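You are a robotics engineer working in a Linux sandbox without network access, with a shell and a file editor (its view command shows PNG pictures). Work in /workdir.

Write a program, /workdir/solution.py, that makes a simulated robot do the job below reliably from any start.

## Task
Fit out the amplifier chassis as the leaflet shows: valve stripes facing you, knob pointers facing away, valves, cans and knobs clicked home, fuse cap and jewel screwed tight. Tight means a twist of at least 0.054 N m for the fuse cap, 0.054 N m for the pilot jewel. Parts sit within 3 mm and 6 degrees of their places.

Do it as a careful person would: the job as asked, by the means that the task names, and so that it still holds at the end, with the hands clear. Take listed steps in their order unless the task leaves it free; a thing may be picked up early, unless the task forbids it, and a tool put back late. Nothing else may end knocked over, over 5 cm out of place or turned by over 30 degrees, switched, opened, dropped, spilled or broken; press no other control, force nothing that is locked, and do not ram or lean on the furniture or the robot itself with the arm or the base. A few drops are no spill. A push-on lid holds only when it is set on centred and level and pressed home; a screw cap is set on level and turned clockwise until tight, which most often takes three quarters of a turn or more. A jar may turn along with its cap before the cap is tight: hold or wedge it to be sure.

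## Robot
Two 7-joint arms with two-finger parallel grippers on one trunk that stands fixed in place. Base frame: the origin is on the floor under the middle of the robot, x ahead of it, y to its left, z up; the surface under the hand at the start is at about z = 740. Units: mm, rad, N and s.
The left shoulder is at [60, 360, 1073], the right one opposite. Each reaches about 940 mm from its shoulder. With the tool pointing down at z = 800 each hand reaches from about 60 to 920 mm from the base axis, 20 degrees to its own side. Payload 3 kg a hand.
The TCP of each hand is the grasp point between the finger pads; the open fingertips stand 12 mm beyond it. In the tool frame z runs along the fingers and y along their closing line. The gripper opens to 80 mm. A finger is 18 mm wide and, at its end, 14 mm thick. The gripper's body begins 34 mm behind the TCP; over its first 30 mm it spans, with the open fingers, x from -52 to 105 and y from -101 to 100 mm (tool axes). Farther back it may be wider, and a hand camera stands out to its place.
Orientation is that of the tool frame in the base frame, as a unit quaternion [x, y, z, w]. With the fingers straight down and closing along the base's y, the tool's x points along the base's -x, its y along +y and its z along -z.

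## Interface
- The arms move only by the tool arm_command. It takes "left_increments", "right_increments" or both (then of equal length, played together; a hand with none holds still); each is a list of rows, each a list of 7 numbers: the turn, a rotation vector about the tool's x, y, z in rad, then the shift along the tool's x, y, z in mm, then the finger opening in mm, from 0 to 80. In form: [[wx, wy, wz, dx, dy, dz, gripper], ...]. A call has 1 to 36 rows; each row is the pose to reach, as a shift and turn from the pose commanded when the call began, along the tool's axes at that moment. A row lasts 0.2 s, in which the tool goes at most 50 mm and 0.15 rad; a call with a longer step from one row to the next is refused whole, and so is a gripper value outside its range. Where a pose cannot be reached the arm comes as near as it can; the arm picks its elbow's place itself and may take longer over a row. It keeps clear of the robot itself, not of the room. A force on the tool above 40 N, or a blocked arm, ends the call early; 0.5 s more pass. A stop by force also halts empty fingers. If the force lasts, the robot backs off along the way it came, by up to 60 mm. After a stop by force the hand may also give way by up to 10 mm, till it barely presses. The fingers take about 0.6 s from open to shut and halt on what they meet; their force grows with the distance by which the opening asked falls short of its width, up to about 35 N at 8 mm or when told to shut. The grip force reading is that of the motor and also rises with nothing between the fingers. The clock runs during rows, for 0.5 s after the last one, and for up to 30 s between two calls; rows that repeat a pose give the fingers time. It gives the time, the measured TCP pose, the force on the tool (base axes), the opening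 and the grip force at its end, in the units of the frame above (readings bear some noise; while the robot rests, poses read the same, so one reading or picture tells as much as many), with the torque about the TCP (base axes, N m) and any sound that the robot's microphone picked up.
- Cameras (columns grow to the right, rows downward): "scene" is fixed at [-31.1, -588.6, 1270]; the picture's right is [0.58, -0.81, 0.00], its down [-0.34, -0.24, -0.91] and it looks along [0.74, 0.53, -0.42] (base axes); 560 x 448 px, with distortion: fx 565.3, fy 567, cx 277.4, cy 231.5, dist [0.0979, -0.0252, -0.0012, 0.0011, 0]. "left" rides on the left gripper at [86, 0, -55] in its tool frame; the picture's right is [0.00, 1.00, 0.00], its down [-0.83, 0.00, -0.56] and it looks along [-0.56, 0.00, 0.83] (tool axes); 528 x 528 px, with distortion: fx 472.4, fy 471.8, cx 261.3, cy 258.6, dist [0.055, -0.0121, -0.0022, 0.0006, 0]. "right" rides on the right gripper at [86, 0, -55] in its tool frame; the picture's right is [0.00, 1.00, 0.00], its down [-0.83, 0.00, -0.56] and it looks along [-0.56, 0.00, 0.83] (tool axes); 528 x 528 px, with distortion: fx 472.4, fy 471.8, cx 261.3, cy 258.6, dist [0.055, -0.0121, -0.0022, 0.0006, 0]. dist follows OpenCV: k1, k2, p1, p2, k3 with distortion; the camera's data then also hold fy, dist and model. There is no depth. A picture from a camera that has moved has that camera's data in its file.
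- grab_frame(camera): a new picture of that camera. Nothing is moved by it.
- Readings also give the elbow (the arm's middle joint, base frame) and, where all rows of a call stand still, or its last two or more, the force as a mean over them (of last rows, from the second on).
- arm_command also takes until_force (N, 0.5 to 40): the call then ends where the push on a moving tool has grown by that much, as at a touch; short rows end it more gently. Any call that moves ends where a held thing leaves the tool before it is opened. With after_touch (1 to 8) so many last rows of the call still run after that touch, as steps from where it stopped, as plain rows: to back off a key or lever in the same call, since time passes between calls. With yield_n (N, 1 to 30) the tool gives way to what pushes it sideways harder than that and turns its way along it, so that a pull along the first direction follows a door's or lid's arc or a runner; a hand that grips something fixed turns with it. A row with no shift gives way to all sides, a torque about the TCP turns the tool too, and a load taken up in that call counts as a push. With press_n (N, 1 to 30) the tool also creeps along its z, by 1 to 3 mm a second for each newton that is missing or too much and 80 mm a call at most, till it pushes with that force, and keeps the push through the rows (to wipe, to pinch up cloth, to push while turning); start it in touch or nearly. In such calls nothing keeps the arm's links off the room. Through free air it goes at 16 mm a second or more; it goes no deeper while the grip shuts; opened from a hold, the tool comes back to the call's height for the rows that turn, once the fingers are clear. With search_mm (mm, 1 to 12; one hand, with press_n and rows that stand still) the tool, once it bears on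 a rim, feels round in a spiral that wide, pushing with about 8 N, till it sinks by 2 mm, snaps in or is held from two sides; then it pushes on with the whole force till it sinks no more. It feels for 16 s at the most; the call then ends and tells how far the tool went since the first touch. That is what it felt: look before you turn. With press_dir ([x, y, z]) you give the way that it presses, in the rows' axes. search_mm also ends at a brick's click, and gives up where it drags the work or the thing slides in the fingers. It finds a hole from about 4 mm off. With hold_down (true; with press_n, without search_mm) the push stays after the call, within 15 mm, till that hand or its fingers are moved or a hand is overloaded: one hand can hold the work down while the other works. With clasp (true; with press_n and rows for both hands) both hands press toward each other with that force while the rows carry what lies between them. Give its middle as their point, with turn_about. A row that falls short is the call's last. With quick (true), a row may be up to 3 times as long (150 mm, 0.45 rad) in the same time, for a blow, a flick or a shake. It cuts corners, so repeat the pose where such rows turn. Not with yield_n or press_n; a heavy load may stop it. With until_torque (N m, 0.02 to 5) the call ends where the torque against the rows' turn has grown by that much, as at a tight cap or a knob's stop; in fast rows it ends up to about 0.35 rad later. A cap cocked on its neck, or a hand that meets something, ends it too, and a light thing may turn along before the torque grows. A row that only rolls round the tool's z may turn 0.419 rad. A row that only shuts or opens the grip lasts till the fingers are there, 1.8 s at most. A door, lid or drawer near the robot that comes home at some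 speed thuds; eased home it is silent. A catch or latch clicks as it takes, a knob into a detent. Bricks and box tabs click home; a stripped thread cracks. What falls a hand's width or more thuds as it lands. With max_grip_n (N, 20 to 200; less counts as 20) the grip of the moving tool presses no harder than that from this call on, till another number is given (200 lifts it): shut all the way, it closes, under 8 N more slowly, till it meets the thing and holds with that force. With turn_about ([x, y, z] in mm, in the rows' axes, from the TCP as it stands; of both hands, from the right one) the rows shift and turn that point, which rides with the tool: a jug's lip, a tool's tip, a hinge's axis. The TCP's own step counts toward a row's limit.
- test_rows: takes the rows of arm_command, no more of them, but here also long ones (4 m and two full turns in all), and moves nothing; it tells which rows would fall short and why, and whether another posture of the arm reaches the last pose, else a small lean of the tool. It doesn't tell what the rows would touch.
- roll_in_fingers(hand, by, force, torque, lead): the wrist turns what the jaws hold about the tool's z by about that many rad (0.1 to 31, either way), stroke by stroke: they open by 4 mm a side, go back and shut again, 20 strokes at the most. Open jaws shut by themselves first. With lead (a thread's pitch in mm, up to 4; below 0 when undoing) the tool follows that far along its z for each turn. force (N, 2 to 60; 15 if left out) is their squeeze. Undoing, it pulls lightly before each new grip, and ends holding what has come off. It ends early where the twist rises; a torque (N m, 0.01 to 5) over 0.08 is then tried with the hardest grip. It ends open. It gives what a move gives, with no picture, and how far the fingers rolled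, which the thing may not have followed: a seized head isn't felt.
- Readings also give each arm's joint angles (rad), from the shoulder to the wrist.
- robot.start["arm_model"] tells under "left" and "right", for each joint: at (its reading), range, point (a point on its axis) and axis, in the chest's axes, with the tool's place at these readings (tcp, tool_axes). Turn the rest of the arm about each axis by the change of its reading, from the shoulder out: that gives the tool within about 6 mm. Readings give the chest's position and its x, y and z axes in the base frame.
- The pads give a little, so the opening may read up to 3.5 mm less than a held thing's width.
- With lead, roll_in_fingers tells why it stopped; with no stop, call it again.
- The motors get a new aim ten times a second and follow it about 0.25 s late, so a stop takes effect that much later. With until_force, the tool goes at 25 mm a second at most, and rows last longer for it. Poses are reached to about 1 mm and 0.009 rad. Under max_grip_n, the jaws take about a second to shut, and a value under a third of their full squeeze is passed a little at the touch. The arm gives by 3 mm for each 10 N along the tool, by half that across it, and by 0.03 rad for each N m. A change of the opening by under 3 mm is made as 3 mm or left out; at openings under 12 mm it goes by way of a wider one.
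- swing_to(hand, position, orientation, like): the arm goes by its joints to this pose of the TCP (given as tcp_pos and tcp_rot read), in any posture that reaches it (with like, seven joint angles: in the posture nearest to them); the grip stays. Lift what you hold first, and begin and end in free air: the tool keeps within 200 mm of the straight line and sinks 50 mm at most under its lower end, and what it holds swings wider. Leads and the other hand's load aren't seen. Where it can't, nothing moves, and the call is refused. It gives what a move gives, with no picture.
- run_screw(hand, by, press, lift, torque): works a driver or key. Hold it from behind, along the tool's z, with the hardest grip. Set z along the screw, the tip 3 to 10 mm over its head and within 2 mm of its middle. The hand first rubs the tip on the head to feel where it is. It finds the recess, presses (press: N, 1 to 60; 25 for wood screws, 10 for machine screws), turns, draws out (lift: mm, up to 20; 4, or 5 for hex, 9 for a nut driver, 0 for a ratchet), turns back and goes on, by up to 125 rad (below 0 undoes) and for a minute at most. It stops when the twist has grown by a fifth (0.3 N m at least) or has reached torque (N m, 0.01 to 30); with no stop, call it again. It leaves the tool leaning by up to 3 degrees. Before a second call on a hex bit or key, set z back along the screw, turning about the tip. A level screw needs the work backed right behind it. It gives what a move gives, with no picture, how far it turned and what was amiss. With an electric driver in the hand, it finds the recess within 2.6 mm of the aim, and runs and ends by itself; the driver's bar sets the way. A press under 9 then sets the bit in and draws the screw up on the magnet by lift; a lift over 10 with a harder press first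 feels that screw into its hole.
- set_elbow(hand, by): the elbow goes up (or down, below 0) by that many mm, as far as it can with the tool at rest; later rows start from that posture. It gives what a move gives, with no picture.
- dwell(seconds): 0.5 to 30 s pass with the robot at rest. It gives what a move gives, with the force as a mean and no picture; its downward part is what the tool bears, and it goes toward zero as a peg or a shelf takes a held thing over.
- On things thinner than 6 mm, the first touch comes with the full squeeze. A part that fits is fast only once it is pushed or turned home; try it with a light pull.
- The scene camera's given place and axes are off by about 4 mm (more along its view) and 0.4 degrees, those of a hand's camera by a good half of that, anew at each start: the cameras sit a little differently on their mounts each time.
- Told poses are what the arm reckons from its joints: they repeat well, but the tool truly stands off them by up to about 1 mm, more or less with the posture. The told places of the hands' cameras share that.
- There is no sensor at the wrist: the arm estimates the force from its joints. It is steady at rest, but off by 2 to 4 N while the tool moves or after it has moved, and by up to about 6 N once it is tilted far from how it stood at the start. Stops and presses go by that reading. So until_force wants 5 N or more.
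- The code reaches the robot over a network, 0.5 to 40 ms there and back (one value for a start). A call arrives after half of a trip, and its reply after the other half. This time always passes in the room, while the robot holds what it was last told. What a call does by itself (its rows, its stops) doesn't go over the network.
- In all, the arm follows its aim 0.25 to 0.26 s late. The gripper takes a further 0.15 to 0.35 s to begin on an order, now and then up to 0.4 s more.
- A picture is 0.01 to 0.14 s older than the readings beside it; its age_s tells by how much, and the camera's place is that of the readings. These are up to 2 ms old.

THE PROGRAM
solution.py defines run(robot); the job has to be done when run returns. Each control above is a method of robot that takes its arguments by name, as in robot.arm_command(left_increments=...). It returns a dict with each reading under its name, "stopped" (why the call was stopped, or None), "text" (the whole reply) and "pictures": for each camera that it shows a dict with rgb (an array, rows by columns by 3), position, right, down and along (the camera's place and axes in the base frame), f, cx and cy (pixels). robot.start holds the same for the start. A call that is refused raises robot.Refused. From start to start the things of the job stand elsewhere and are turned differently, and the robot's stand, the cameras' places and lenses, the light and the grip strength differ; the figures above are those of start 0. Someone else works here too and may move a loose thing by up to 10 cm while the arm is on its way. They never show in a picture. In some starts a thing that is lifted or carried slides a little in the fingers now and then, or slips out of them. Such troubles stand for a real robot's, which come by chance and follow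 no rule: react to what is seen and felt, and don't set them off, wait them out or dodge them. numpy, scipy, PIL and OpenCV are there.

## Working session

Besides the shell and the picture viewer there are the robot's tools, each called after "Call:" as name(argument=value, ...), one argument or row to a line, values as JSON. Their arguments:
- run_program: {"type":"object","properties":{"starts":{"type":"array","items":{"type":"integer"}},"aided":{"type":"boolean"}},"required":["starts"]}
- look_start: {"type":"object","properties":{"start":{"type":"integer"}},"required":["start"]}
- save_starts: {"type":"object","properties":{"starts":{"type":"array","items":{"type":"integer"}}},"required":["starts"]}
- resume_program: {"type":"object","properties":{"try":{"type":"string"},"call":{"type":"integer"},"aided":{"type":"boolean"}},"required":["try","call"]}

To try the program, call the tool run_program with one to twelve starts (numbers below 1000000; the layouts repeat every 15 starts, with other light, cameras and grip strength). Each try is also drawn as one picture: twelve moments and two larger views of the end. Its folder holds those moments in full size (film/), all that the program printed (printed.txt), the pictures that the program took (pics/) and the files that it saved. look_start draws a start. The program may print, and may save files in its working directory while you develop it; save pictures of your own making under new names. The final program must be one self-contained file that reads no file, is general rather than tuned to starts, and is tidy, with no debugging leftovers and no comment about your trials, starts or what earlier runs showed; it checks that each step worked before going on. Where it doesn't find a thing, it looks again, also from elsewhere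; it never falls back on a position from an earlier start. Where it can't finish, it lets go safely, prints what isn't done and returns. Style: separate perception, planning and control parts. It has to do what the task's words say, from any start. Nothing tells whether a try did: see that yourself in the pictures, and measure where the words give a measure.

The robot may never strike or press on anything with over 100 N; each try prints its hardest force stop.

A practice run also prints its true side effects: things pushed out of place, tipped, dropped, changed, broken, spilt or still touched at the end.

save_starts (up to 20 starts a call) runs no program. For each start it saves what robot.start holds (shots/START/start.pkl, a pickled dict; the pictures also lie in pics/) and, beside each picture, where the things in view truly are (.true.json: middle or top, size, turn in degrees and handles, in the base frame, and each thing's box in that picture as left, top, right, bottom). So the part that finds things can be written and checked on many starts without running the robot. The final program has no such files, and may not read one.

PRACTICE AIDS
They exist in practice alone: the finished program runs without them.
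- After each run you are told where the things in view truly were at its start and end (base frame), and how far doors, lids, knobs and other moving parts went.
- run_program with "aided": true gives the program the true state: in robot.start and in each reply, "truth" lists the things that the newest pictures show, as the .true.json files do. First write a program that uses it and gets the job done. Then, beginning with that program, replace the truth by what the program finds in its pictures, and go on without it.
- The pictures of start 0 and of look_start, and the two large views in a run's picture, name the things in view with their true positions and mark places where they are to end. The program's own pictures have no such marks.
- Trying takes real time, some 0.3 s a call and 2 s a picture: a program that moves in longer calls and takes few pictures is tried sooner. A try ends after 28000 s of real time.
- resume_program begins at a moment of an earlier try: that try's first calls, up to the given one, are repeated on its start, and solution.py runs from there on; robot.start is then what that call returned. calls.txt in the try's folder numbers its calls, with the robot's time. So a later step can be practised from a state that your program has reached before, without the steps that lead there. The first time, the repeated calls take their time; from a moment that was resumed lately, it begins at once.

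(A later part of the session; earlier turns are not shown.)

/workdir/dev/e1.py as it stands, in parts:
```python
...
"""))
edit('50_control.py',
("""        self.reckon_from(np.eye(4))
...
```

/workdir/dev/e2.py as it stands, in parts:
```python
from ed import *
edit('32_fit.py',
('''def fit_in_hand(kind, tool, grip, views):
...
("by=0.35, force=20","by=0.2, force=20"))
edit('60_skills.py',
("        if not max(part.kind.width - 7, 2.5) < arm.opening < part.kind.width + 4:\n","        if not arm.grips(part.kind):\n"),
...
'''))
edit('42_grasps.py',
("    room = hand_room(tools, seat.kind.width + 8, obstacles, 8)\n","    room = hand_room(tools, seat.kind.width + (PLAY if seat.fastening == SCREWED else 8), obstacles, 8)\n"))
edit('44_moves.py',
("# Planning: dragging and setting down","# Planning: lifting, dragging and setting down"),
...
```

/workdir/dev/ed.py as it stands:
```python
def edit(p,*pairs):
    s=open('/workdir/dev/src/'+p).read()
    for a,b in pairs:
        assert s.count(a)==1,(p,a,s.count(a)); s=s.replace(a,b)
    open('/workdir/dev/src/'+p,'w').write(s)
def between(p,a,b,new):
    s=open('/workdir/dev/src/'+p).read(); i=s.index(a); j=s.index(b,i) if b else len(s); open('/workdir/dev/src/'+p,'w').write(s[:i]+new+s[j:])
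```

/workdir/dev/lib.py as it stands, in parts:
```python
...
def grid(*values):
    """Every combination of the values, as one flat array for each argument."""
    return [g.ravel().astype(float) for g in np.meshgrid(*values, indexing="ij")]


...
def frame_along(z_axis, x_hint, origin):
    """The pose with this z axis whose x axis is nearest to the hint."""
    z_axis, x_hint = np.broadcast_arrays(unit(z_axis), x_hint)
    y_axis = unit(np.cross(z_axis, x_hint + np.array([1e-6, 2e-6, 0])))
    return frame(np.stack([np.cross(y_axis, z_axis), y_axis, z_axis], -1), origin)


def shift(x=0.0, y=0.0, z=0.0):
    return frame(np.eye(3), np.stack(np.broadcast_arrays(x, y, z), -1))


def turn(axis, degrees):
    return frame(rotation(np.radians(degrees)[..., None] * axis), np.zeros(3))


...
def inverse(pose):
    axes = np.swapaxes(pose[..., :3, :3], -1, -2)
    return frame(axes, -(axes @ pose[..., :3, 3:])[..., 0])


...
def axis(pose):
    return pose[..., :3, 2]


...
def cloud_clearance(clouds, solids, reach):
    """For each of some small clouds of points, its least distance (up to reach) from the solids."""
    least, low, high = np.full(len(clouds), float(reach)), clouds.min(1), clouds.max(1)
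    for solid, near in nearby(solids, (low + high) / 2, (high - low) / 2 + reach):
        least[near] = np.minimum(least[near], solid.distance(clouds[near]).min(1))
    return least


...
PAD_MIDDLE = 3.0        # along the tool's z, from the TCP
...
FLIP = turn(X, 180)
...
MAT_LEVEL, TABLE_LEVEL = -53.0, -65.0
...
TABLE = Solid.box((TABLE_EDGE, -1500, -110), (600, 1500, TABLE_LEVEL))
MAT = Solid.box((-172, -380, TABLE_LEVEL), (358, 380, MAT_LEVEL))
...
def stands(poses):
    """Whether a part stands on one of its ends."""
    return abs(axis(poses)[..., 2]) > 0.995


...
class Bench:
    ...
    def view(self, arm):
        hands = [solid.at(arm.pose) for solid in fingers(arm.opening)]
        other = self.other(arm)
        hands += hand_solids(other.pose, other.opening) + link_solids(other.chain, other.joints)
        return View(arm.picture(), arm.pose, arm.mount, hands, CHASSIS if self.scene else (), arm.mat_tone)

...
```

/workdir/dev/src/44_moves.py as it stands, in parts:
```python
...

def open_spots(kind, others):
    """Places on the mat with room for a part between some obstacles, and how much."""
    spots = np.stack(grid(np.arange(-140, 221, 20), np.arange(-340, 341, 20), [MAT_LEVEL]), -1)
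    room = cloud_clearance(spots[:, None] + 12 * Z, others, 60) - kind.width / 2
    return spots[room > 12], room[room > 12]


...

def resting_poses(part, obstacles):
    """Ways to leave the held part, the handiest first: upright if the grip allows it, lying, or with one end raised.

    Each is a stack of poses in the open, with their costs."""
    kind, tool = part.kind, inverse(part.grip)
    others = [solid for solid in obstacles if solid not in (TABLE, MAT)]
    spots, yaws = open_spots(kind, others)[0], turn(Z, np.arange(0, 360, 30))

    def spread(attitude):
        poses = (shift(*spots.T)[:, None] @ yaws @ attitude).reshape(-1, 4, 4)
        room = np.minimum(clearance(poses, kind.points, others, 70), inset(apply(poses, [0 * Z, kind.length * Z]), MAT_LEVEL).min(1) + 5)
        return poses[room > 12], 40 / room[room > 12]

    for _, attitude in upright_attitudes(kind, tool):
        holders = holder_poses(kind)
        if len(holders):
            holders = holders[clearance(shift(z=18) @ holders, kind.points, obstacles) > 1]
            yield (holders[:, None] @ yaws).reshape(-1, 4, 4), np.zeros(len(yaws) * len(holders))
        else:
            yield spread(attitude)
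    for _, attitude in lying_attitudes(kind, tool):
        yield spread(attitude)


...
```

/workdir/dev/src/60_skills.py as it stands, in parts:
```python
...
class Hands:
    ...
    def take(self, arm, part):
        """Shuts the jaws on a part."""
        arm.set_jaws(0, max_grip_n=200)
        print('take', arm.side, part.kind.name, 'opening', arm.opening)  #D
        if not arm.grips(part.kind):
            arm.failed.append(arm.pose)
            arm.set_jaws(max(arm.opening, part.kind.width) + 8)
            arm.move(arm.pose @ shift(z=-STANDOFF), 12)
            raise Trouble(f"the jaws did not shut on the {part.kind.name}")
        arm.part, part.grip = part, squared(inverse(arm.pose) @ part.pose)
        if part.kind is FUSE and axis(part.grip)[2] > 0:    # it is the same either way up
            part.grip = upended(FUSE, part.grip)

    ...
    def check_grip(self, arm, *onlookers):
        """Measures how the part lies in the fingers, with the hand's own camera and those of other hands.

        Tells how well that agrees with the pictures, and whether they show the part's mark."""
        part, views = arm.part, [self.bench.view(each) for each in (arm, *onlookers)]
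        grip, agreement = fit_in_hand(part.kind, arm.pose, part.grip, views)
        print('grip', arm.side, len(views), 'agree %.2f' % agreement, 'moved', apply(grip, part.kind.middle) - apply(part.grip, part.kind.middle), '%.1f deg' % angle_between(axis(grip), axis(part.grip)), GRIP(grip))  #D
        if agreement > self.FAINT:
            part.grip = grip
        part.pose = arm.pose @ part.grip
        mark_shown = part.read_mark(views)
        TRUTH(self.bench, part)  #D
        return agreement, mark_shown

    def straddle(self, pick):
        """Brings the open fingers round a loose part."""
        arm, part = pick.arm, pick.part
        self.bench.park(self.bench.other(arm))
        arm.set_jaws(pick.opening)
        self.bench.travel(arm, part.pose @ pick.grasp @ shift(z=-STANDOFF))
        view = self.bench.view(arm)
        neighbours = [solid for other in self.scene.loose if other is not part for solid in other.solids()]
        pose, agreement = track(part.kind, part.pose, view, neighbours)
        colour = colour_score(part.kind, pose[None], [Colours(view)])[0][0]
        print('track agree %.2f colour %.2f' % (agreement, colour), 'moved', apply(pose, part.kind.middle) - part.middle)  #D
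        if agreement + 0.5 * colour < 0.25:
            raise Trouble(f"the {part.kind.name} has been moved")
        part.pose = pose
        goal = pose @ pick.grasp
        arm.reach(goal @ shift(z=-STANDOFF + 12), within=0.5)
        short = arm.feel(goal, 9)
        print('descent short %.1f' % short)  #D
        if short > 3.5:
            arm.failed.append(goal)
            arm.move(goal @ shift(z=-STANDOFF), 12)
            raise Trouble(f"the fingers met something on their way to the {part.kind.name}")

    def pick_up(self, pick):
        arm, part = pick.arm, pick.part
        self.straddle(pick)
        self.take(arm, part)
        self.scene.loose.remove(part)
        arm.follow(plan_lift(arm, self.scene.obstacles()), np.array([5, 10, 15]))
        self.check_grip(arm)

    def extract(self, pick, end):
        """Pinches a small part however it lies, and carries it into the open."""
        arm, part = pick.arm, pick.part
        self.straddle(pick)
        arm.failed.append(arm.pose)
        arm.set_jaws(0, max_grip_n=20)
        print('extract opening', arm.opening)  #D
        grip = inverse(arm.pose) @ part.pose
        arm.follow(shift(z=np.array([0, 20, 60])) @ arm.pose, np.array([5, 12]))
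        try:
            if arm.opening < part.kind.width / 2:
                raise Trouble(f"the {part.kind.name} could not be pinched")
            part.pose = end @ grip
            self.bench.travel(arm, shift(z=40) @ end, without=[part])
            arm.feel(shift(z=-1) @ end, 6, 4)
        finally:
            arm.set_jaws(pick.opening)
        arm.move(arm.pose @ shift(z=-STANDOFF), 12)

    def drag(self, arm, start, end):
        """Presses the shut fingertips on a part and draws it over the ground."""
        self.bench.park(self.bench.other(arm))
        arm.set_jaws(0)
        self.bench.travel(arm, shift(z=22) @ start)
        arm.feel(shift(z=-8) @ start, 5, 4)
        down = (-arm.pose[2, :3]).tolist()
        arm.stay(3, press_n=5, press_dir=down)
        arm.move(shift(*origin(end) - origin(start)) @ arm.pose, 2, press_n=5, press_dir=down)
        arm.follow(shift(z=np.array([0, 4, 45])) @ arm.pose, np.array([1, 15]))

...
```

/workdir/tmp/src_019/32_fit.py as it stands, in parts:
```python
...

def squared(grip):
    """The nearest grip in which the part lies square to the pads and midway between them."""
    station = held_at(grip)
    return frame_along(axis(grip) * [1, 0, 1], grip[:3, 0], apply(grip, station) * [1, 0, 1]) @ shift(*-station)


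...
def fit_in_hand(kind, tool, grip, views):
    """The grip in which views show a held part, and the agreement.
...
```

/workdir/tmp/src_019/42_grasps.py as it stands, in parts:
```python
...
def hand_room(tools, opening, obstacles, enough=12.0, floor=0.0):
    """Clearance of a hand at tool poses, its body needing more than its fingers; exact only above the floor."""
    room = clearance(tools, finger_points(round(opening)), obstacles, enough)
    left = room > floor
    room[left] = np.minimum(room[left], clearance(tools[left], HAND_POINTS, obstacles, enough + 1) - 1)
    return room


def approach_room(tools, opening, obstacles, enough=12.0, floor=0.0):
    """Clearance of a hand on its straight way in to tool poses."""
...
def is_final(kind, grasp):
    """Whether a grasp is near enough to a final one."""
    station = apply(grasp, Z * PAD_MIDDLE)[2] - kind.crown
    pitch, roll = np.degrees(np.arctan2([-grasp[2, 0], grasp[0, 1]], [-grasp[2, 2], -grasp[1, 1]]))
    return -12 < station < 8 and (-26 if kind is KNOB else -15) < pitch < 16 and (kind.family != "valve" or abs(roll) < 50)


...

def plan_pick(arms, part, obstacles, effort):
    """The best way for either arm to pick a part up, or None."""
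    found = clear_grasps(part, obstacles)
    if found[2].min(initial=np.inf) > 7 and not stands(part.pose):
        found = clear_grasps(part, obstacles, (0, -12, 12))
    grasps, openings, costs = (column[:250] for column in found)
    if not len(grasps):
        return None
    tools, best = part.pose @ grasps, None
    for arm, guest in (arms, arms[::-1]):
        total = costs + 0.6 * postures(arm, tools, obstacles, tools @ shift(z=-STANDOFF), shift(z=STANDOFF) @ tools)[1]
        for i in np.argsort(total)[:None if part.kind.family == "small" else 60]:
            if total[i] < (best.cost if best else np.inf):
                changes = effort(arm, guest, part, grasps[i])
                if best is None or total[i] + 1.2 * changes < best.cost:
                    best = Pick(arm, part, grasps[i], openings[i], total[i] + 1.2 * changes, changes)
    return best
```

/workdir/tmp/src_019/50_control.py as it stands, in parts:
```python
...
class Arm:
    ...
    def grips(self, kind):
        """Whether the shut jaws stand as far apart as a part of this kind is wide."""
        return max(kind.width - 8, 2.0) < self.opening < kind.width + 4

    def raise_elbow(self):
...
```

```bash
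cd /workdir/dev; export OMP_NUM_THREADS=1; cp ../tmp/src_019/44_moves.py /tmp/old44.py; PYTHONPATH=. python3 - <<'E'
from ed import *
between('44_moves.py','def open_spots(kind, others):','def resting_poses(','')
edit('44_moves.py',('''    spots, yaws = open_spots(kind, others)[0], turn(Z, np.arange(0, 360, 30))
''','''    spots = np.stack(grid(np.arange(-140, 221, 20), np.arange(-340, 341, 20), [MAT_LEVEL]), -1)
    spots = spots[cloud_clearance(spots[:, None] + 12 * Z, others, 50) > kind.width / 2 + 12]
    yaws = turn(Z, np.arange(0, 360, 30))
'''))
between('60_skills.py','    def extract(self, pick, end):','    def drag(self','')
edit('60_skills.py',('''    def straddle(self, pick):
        """Brings the open fingers round a loose part."""
''','''    def pick_up(self, pick):
'''),('''
    def pick_up(self, pick):
        arm, part = pick.arm, pick.part
        self.straddle(pick)
''',''),
('''        arm.part, part.grip = part, squared(inverse(arm.pose) @ part.pose)
''','''        grip = inverse(arm.pose) @ part.pose
        arm.part, part.grip = part, grip if by_its_ends(grip) else squared(grip)
'''),
('''        part, views = arm.part, [self.bench.view(each) for each in (arm, *onlookers)]
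        grip, agreement = fit_in_hand(part.kind, arm.pose, part.grip, views)
''','''        part, views = arm.part, [self.bench.view(each) for each in (arm, *onlookers)]
        grip, agreement = (part.grip, 0.0) if by_its_ends(part.grip) else fit_in_hand(part.kind, arm.pose, part.grip, views)
'''))
edit('32_fit.py',('''def squared(grip):
''','''def by_its_ends(grip):
    """Whether the jaws close along the part rather than across it."""
    return abs(axis(grip)[1]) > 0.45


def squared(grip):
'''))
edit('50_control.py',('''        return max(kind.width - 8, 2.0) < self.opening < kind.width + 4
''','''        return max(kind.width - 8, 2.0) < self.opening < (np.hypot(kind.width, kind.length) if kind.family == "small" else kind.width + 4)
'''))
edit('42_grasps.py',('''def plan_pick(arms, part, obstacles, effort):
''','''def end_grasps(part, obstacles):
    """Grasps from above that take a small lying part by its ends or corners, with their openings and costs."""
    kind, others = part.kind, [solid for solid in obstacles if solid not in (TABLE, MAT)]
    yaw, lean, back = grid(np.add.outer((90, 270), np.arange(-50, 51, 10)).ravel(), (0, -15, 15, -30, 30), (0, 2.5, 5))
    tools = frame_along(Z, axis(part.pose), part.middle) @ turn(Z, yaw) @ turn(Y, lean) @ FLIP @ shift(z=-PAD_MIDDLE - back)
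    opening = np.hypot(kind.length, kind.width) + 4
    room = np.min([approach_room(tools, opening, others, 7), hand_room(tools, kind.width, others), 3 * hand_room(tools, opening, [TABLE, MAT])], 0)
    costs = 6 / np.maximum(room, 1) + back / 3.5 + abs(lean) / 30 + 2 * abs(np.sin(2 * np.radians(yaw)))
    grasps = inverse(part.pose) @ tools
    keep = (room > 1) & [by_its_ends(grip) for grip in inverse(grasps)]
    return grasps[keep], np.full(keep.sum(), opening), costs[keep]


def plan_pick(arms, part, obstacles, effort):
'''),('''    grasps, openings, costs = (column[:250] for column in found)
''','''    found = [column[:250] for column in found]
    if found[2].min(initial=np.inf) > 7 and not stands(part.pose) and part.kind.family == "small":
        found = map(np.concatenate, zip(found, end_grasps(part, obstacles)))
    grasps, openings, costs = found
'''),('''    return -12 < station < 8 and''','''    return not by_its_ends(inverse(grasp)) and -12 < station < 8 and'''))
E
diff <(cat ../tmp/src_019/60_skills.py) src/60_skills.py; python3 build.py lib; cat t_lead.py | head -30
```

```text
25c25,26
<         arm.part, part.grip = part, squared(inverse(arm.pose) @ part.pose)
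---
>         grip = inverse(arm.pose) @ part.pose
>         arm.part, part.grip = part, grip if by_its_ends(grip) else squared(grip)
40c41
<         grip, agreement = fit_in_hand(part.kind, arm.pose, part.grip, views)
---
>         grip, agreement = (part.grip, 0.0) if by_its_ends(part.grip) else fit_in_hand(part.kind, arm.pose, part.grip, views)
211,214c212,216
<         start, angles = inverse(about) @ arm.pose, np.linspace(0, -stroke, stroke // 6 + 1)
<         freest = 2 + twisting_room(about @ turn(Z, angles[2:]) @ start, seat.kind, self.scene.around(seat)).argmax()
<         for turned in range(0, 2 * THREAD_TURN, stroke):
<             path = about @ turn(Z, angles) @ shift(z=-np.minimum(turned - angles, THREAD_TURN) / 360 * THREAD_PITCH) @ start
---
>         start, angles, turned = inverse(about) @ arm.pose, np.linspace(0, -stroke, stroke // 6 + 1), 0.0
>         while turned < 2 * THREAD_TURN and len(angles) > 2:
>             sunk = np.minimum(turned + angles[0] - angles, THREAD_TURN) / 360 * THREAD_PITCH
>             path = about @ turn(Z, angles) @ shift(z=-sunk) @ start
>             freest = 2 + twisting_room(path[2:], seat.kind, self.scene.around(seat)).argmax()
218,220c220
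<             if turned:
<                 if not arm.move(path[0], turn_speed=7.5):
<                     return tight
---
>             if not turned or arm.move(path[0], turn_speed=7.5):
222,224c222,227
<             arm.follow(path, turn_speed=7.5, max_grip_n=self.SCREW_GRIP)
<             arm.set_jaws(seat.kind.width + 8)
<             print('stroke from', turned, 'tight', tight, 'freest', freest, arm.force, arm.sounds)  #D
---
>                 arm.follow(path, turn_speed=7.5, max_grip_n=self.SCREW_GRIP)
>                 arm.set_jaws(seat.kind.width + 6.5)
>                 turned += np.ptp(angles)
>             else:
>                 angles = angles[1:]     # the hand met something on its way back
>             print('stroke to', turned, 'tight', tight, 'freest', freest, arm.force, arm.sounds)  #D
from state import *
import pickle,os,sys
def GRIP(grip):
    g=inverse(grip); a=-axis(g); pitch=angle_between(a,Z)
    return "s%.0f p%.0f r%.0f"%(apply(g,Z*3)[2],pitch*np.sign(-g[2,0]+1e-6),np.degrees(np.arctan2(-g[0,1],g[1,1]))%360-180)
run='017_start129'
S=run_shots(run); b=state(run,329)
f='/workdir/tmp/lead_scene.pkl'
if not os.path.exists(f):
    ns=[n for n in sorted(S) if n<=47]
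    ns=[n for n in ns if S[n].side=='right'][-4:]+[n for n in ns if S[n].side=='left'][-4:]
    print(ns)
    def V(n):
        v=S[n].view(); v.mat_tone=next(a.mat_tone for a in b.arms if a.side==S[n].side); return v
    sc=Scene(); sc.update([V(n) for n in ns],survey=True); print(len(sc.loose))
    sc.loose=b.scene.loose; sc.fitted=b.scene.fitted
    vs=[V(326),V(329)]; fr=sc.update(vs); p=[p for p in fr if p.kind is PREAMP][0]; p.read_mark(vs)
    pickle.dump((sc.clutter,p.pose,p.marked),open(f,'wb'))
cl,pose,marked=pickle.load(open(f,'rb'))
b.scene.clutter=cl; part=min(b.scene.loose,key=lambda p:length(p.middle-origin(pose))); part.pose=pose; part.marked=marked
print(part.middle,axis(pose),marked,[(oname(s),s.distance(part.middle[None]).round()) for s in cl.footprints])
im=np.zeros((*PLAN_SHAPE,3)); im[cl.taken]=90
for i,s in enumerate(cl.footprints): im[s.field<0]=[(0,0,255),(0,255,0),(255,255,0),(255,0,0)][i%4]
im[part.solids()[1].distance(cl.points+8*Z)<0]=255; im[part.solids()[2].distance(cl.points+8*Z)<0]=200
save('/workdir/tmp/m.png',cv2.resize(im[::-1,::-1],None,fx=2,fy=2,interpolation=0))
seat=SEATS[5]; routes=Routes(b.arms,seat,b.scene.around(seat))
ob=b.scene.obstacles(part)
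g,o,c=clear_grasps(part,ob)
for i in range(min(12,len(g))):
    print(GRIP(inverse(g[i])),o[i],'%.1f'%c[i],'tip %.1f'%(apply(pose@g[i],finger_points(40).reshape(-1,3))[:,2].min()-TABLE_LEVEL))
```

```bash
cd /workdir/dev; wc -l src/*.py
```

```text
    18 src/00_head.py
   203 src/10_geometry.py
   165 src/20_model.py
   169 src/30_view.py
   232 src/32_fit.py
   307 src/34_find.py
   148 src/36_marks.py
   108 src/38_scene.py
   246 src/40_planning.py
   242 src/42_grasps.py
   135 src/44_moves.py
   139 src/50_control.py
   161 src/55_bench.py
   268 src/60_skills.py
   115 src/70_task.py
  2656 total
```

```bash
cd /workdir/dev; cat src/32_fit.py; cat t_gs2.py
```

```text
# =============================================================================
# Perception: fitting the shape of a part to pictures
# =============================================================================

def contour(kind, eye):
    """Edges of a part as seen from a point in its frame: points, tangents, weights and styles."""
    bearing, distance = np.degrees(np.arctan2(eye[1], eye[0])), np.hypot(eye[0], eye[1]) + 1e-6
    pieces = []
    for r0, s0, r1, s1, weight in kind.sides:
        count = max(int(np.hypot(r1 - r0, s1 - s0) / 2.2), 2)
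        along = (np.arange(count) + 0.7) / (count + 0.4)
        radii, heights = r0 + along * (r1 - r0), s0 + along * (s1 - s0)
        cosine = (radii + (r0 - r1) / (s1 - s0) * (heights - eye[2])) / distance
        for side in (-1, 1):
            outward = circle(1, bearing + side * np.degrees(np.arccos(np.clip(cosine, -1, 1))))
            pieces.append((outward * radii[:, None] + Z * heights[:, None], unit(outward * (r1 - r0) + Z * (s1 - s0)),
                           weight * (abs(cosine) < 1), np.full(count, STEP)))
    for radius, height, weight, style in kind.rims:
        angles = np.linspace(-180, 180, max(int(radius * 2.6), 16), endpoint=False)
        near = abs(angles) < 80 if style else np.ones(len(angles))
        pieces.append((circle(radius, bearing + angles) + Z * height, circle(1, bearing + angles + 90),
                       weight * near, np.full(len(angles), style)))
    points, tangents, weights, styles = (np.concatenate(column) for column in zip(*pieces))
    weights = weights * length(np.cross(tangents, unit(points - eye)))
    keep = weights > 0.1
    for solid in kind.opaque:
        keep &= ~solid.blocks(eye, points)
    return points[keep], tangents[keep], weights[keep], styles[keep]


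class EdgeMatch:
    """For each edge point of a part, the contrast in one view along a line across it."""

    def __init__(self, kind, pose, view, span, grain, others):
        points, tangents, weights, styles = contour(kind, apply(inverse(pose), view.eye))
        shown = view.shows(apply(pose, points), others)
        self.view, self.points, self.expected = view, points[shown], weights[shown]
        self.scale = view.focal[0] / length(apply(pose, kind.middle) - view.eye)
        world = apply(pose, self.points)
        self.pixels = view.project(world)
        along = unit(view.project(world + tangents[shown] @ pose[:3, :3].T * 0.3) - self.pixels)
        self.normals = along[:, ::-1] * [1, -1]
        width, reach = float(np.clip(grain * self.scale, 0.7, 3.0)), max(span * self.scale, 1.6)
        self.offsets = np.linspace(-reach, reach, 2 * int(np.clip(2 * reach / width, 6, 24)) + 1)
        self.contrast = self.measure(along, styles[shown], width)
        self.strength = self.contrast / (self.contrast + 0.12)
        self.found, self.weights = self.nearest_edges()

    def measure(self, along, styles, width):
        image = self.view.smooth(width * 0.8)
        centres = self.pixels[:, None] + self.offsets[:, None] * self.normals[:, None]

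        def colours(across):
            spots = centres + across * self.normals[:, None]
            return (lookup(image, spots + along[:, None] * 0.6 * self.scale)
                    + lookup(image, spots - along[:, None] * 0.6 * self.scale)) / 2

        before, after = colours(-width), colours(width)
        level = (before + after).mean(-1) / 2 + 25
        hues = [np.diff(np.log(side + 12), axis=-1) * [1.7, 1.0] for side in (before, after)]
        contrast = np.hypot((after - before).mean(-1) / level, length(hues[1] - hues[0]))
        if styles.any():
            flank = max(1.6, 1.1 * self.scale)
            middle, sign = colours(0).mean(-1), styles[:, None]
            rise = [sign * (middle - colours(side * flank).mean(-1)) for side in (-1, 1)]
            line = np.maximum(0.7 * np.minimum(*rise) + 0.3 * np.maximum(*rise), 0) * 1.6 / level
            contrast = np.where(sign != 0, line, contrast)
        return contrast

    def nearest_edges(self):
        """For each point the offset (pixels) of the likeliest edge, and how much it counts."""
        contrast, offsets = self.contrast, self.offsets
        peak = (contrast[:, 1:-1] >= contrast[:, :-2]) & (contrast[:, 1:-1] > contrast[:, 2:])
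        merit = peak * self.strength[:, 1:-1] * np.exp(-1.2 * (offsets[1:-1] / offsets[-1]) ** 2)
        rows, best = np.arange(len(merit)), merit.argmax(1) + 1
        a, b, c = (contrast[rows, best + i] for i in (-1, 0, 1))
        fine = np.clip((a - c) / (2 * np.minimum(a - 2 * b + c, -1e-9)), -1, 1)
        weights = self.expected * self.strength[rows, best] * (merit.max(1, initial=0) > 0)
        return offsets[best] + fine * (offsets[1] - offsets[0]), weights

    def moved(self, poses):
        """How far (pixels) the edge points lie along their lines, for a pose or a stack."""
        return np.sum((self.view.project(apply(poses, self.points)) - self.pixels) * self.normals, -1)

    def misfit(self, poses):
        """Distances (mm) of the edge points from their edges."""
        return (self.moved(poses) - self.found) / self.scale

    def votes(self, shifts):
        """How much edge the points meet when they move along their lines by rows of pixels."""
        ridges = self.strength - 0.6 * ndimage.uniform_filter1d(self.strength, 9, axis=1)
        columns = np.clip(np.round((shifts - self.offsets[0]) / (self.offsets[1] - self.offsets[0])), 0, len(self.offsets) - 1)
        return ridges[np.arange(len(ridges)), columns.astype(int)] @ self.expected


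def match_edges(kind, pose, views, span, grain, others):
    matches = [EdgeMatch(kind, pose, view, span, grain, others) for view in views]
    return [match for match in matches if len(match.points) > 5]


def search_edges(kind, pose, views, about, ranges, others=()):
    """The pose, among those on a grid of shifts and turns in a frame, that meets the most edges."""
    steps = np.stack(grid(*ranges), -1)
    used = np.flatnonzero(np.ptp(steps, axis=0) > 0)
    probes = about @ nudge(np.eye(6)[used] * 0.1) @ inverse(about) @ pose
    matches = match_edges(kind, pose, views, 1.4 * abs(steps[:, :3]).max(), 0.9, others)
    if not matches:
        return pose
    votes = sum(match.votes(steps[:, used] @ match.moved(probes) / 0.1) for match in matches)
    votes = votes * (1 - 0.04 * np.sum((steps[:, used] / abs(steps[:, used]).max(0)) ** 2, 1))
    return about @ nudge(steps[votes.argmax()]) @ inverse(about) @ pose


def near_to(pose, kind, spread, tilt):
    """A prior: the part's middle lies within spread (mm, for x, y, z) and its axis within tilt of a pose."""
    def misfit(poses):
        moved = (apply(poses, kind.middle) - apply(pose, kind.middle)) / spread
        return np.concatenate([moved, (axis(poses) - axis(pose)) / np.radians(tilt)], -1)
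    return misfit


def fit_edges(kind, pose, views, prior, spans=(2.5, 1.4, 0.8), others=()):
    """The pose that lays a part's edges on those of the views, and how well they agree (0 to 1)."""
    centre = shift(*kind.middle)
    probes = centre @ nudge(np.r_[np.zeros((1, 6)), np.eye(6)[:5] * 0.05]) @ inverse(centre)
    for span in spans:
        matches = match_edges(kind, pose, views, span, span / 5, others)
        if not matches:
            return pose, 0.0
        tolerance = np.concatenate([np.full(len(m.points), max(span / 3.5, 0.5 / m.scale)) for m in matches])
        weights = np.concatenate([m.weights for m in matches])
        for _ in range(4):
            errors = np.concatenate([m.misfit(pose @ probes) for m in matches], 1) / tolerance
            trust = weights / (1 + errors[0] ** 2) ** 2
            errors = np.c_[errors * np.sqrt(trust / 3), prior(pose @ probes)]
            slopes = (errors[1:] - errors[0]).T / 0.05
            step = np.linalg.solve(slopes.T @ slopes + 1e-3 * np.eye(5), -slopes.T @ errors[0])
            pose = pose @ centre @ nudge([*step, 0]) @ inverse(centre)
    agreement = sum(m.weights @ np.exp(-(m.misfit(pose) / max(0.6, 0.9 / m.scale)) ** 2) for m in matches)
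    return pose, agreement / sum(m.expected.sum() for m in matches)


def held_at(grip):
    """The point of a part's axis that lies between the pads, in the part's frame."""
    return apply(inverse(grip), Z * PAD_MIDDLE) * Z


def by_its_ends(grip):
    """Whether the jaws close along the part rather than across it."""
    return abs(axis(grip)[1]) > 0.45


def squared(grip):
    """The nearest grip in which the part lies square to the pads and midway between them."""
    station = held_at(grip)
    return frame_along(axis(grip) * [1, 0, 1], grip[:3, 0], apply(grip, station) * [1, 0, 1]) @ shift(*-station)


def between_pads(kind, tool, grip):
    """A prior: the part lies near a grip and between the pads, square to them unless the grip is clearly skewed."""
    loose, station, skewed = near_to(tool @ grip, kind, 4.0, 8.0), held_at(grip), abs(axis(grip)[1]) > 0.04
    skew, aside, askew = (axis(grip)[1], 1.5, 3.8) if skewed else (0.0, 0.3, 0.8)

    def misfit(poses):
        local = inverse(tool) @ poses
        return np.c_[loose(poses), apply(local, station)[:, 1] / aside, (axis(local)[:, 1] - skew) / np.radians(askew)]
    return misfit


def fit_near_grip(kind, tool, grip, views):
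    """The grip in which views show a held part, within some mm of a guess, and the agreement.

    A single view tells the distance of a short piece poorly: that is kept as guessed, unless the part has clearly moved."""
    shifts, swings = np.linspace(-6, 6, 13), np.linspace(-9, 9, 11)
    pose = search_edges(kind, tool @ grip, views, tool @ shift(z=PAD_MIDDLE), (shifts, [0], shifts, [0], swings, [0]))
    held = between_pads(kind, tool, inverse(tool) @ pose)
    pose, agreement = fit_edges(kind, pose, views, held, (2.0, 1.2, 0.7))
    view, *further = views
    edges = contour(kind, apply(inverse(pose), view.eye))[0]
    edges = edges[view.shows(apply(pose, edges))]
    if further or len(edges) < 6:
        return inverse(tool) @ pose, agreement * bool(further)
    sight, station = unit(apply(pose, edges.mean(0)) - view.eye), held_at(grip)
    moved = apply(pose, station) - apply(tool @ grip, station)
    seen_within, expected_within = 0.5 if np.ptp(edges[:, 2]) > 50 else 2.0, 0.8 + length(np.cross(moved, sight))
    pose = shift(*-sight * (moved @ sight) / (1 + (expected_within / seen_within) ** 2)) @ pose
    depth = apply(pose, station) @ sight

    def prior(poses):
        return np.c_[held(poses), (apply(poses, station) @ sight - depth) / 0.1]

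    return inverse(tool) @ fit_edges(kind, pose, views, prior, (1.0, 0.6))[0], agreement


def swivelled(grip, swings, skews):
    """A grip turned about the pads' middle: in their plane by the swings, and out of it by the skews."""
    about = shift(z=PAD_MIDDLE)
    return about @ turn(Y, swings) @ turn(unit(np.cross(Y, axis(grip))), skews) @ inverse(about) @ grip


def fit_in_hand(kind, tool, grip, views):
    """The grip in which views show a held part, and the agreement.

    If the expected grip agrees poorly, those into which the part may have slid are tried: more of them with two views.
    With one view, a long part that agrees only fairly is also tried a little nearer, farther and askew."""
    found, agreement = fit_near_grip(kind, tool, grip, views)
    poor, widest, skews = (0.45, 45, (-14, -7, 0, 7, 14)) if len(views) > 1 else (0.26, 30, [0])
    if agreement < poor:
        swing, slide, skew = grid(np.arange(-widest, widest + 1, 15), (-14, 0, 14), skews)
        guesses = swivelled(squared(grip), swing, skew) @ shift(z=slide)
        slid, better = max((fit_near_grip(kind, tool, guess, views) for guess in guesses), key=lambda fit: fit[1])
        if better > agreement + 0.1 / len(views) ** 1.5:
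            found, agreement = slid, better
    if agreement < 0.55 and len(views) == 1 and kind.length > 60:
        depth, swing, skew = grid((-3.5, 0, 3.5), (-3, 0, 3), (-2.4, 0, 2.4))
        sight = unit(apply(found, kind.middle) - apply(inverse(tool), views[0].eye))
        guesses = shift(*np.outer(sight, depth)) @ swivelled(found, swing, skew)
        pose, better = max((fit_edges(kind, tool @ guess, views, between_pads(kind, tool, guess), (2.0, 1.2, 0.7))
                            for guess in guesses), key=lambda fit: fit[1])
        if better > agreement + 0.05:
            found, agreement = inverse(tool) @ pose, better
    return found, agreement


def track(kind, pose, view, others=()):
    """The pose of a part in a new view, a few mm at most from the expected one, and the agreement."""
    shifts = np.linspace(-3, 3, 13)
    about = frame(view.pose[:3, :3], apply(pose, kind.middle))
    pose = search_edges(kind, pose, [view], about, (shifts, shifts, [0], [0], [0], [0]), others)
    return fit_edges(kind, pose, [view], near_to(pose, kind, 1.0, 1.5), (1.6, 1.0, 0.6), others)
from rv import *
import sys,time,pickle
TINTS={"dark":(0,-0.55,-0.2),"red":(1,0.55,0.15),"orange":(2,0.35,0.12)}
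def paint(kind,pose,view):
    channel,limit,spread=TINTS[kind.paint[0][3]]
    eye=apply(inverse(pose),view.eye); heights,angles=grid(np.linspace(0.1,0.9,5),np.arange(0,360,15))
    out=[]
    for low,high,radius in ((BASE_BOTTOM,BASE_TOP,BASE_RADIUS),(kind.length-16,kind.length-5,13)):
        P=circle(radius,angles)+(low+heights*(high-low))[:,None]*Z
        facing=np.maximum(np.sum(unit(eye-P)*circle(1,angles),1),0)*view.shows(apply(pose,P))
        like=np.clip((lookup(view.tones,view.project(apply(pose,P)))[:,channel]-view.mat_tone[channel]-limit)/spread,-1,1)
        out.append((facing,like))
    return (out[0][0]@out[0][1]-out[1][0]@np.maximum(out[1][1],0))/38
def surplus(kind,tool,grip,agreement,views):
    return (agreement-0.27)*sum(m.expected.sum() for m in match_edges(kind,tool@grip,views,0.7,0.14,()))+25*sum(paint(kind,tool@grip,v) for v in views)
def everywhere(kind,tool,grip,views):
    swing,station=grid(np.arange(0,360,15),np.arange(7,kind.length-4,11))
    base=frame_along(X,Y,Z*PAD_MIDDLE)
    guesses=swivelled(squared(grip),swing,0*swing)@shift(z=held_at(grip)[2]-station)
    ok=clearance(guesses,kind.points,HAND_BODY[:4],10)>-6
    fits=[fit_near_grip(kind,tool,g,views) for g in guesses[ok]]
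    return sorted([(surplus(kind,tool,g,a,views),a,g) for g,a in fits],key=lambda f:-f[0]),ok.sum()
def case(run,n,two):
    S=run_shots(run); s=S[n-1 if two else n]
    views=[s.view()]+([S[n].view()] if two else [])
    k=KN[s.held[0][1]]; g=s.held[0][2]; tool=s.held[0][3]
    g0,a0=fit_in_hand(k,tool,g,views); s0=surplus(k,tool,g0,a0,views)
    t=time.process_time(); F,c=everywhere(k,tool,g,views); t=time.process_time()-t
    far=[f for f in F if angle_between(axis(f[2]),axis(g0))>12 or length(apply(f[2],k.middle)-apply(g0,k.middle))>10]
    print(run[-3:],n,k.name[:5],len(views),'local %.2f %5.1f %-14s'%(a0,s0,GRIP(g0)),'| other %.2f %5.1f %-14s'%(far[0][1],far[0][0],GRIP(far[0][2])),'| best %.2f %5.1f %-14s'%(F[0][1],F[0][0],GRIP(F[0][2])),c,'%.0fs'%t,flush=True)
src=open('debug.py').read(); exec(src[src.index('def GRIP'):src.index('def TRUTH')])
if __name__=='__main__':
  if sys.argv[1]=='133':
    for n,two in ((283,0),(288,1),(294,1),(300,1),(306,1),(316,0),(320,1),(349,0),(354,1),(388,0),(392,1),(442,0),(449,1)): case('019_start133',n,two)
  else:
    st=pickle.load(open('/workdir/tmp/gs.pkl','rb'))
    cases=sorted((r,n,c=='2') for (k,c),v in st.items() if 'valve' in k for a,r,n,j in v if a<(0.48 if c=='1' else 0.40))
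    print(len(cases))
    for r,n,two in cases[int(sys.argv[1])::int(sys.argv[2])]:
        case(r,n,two)
```

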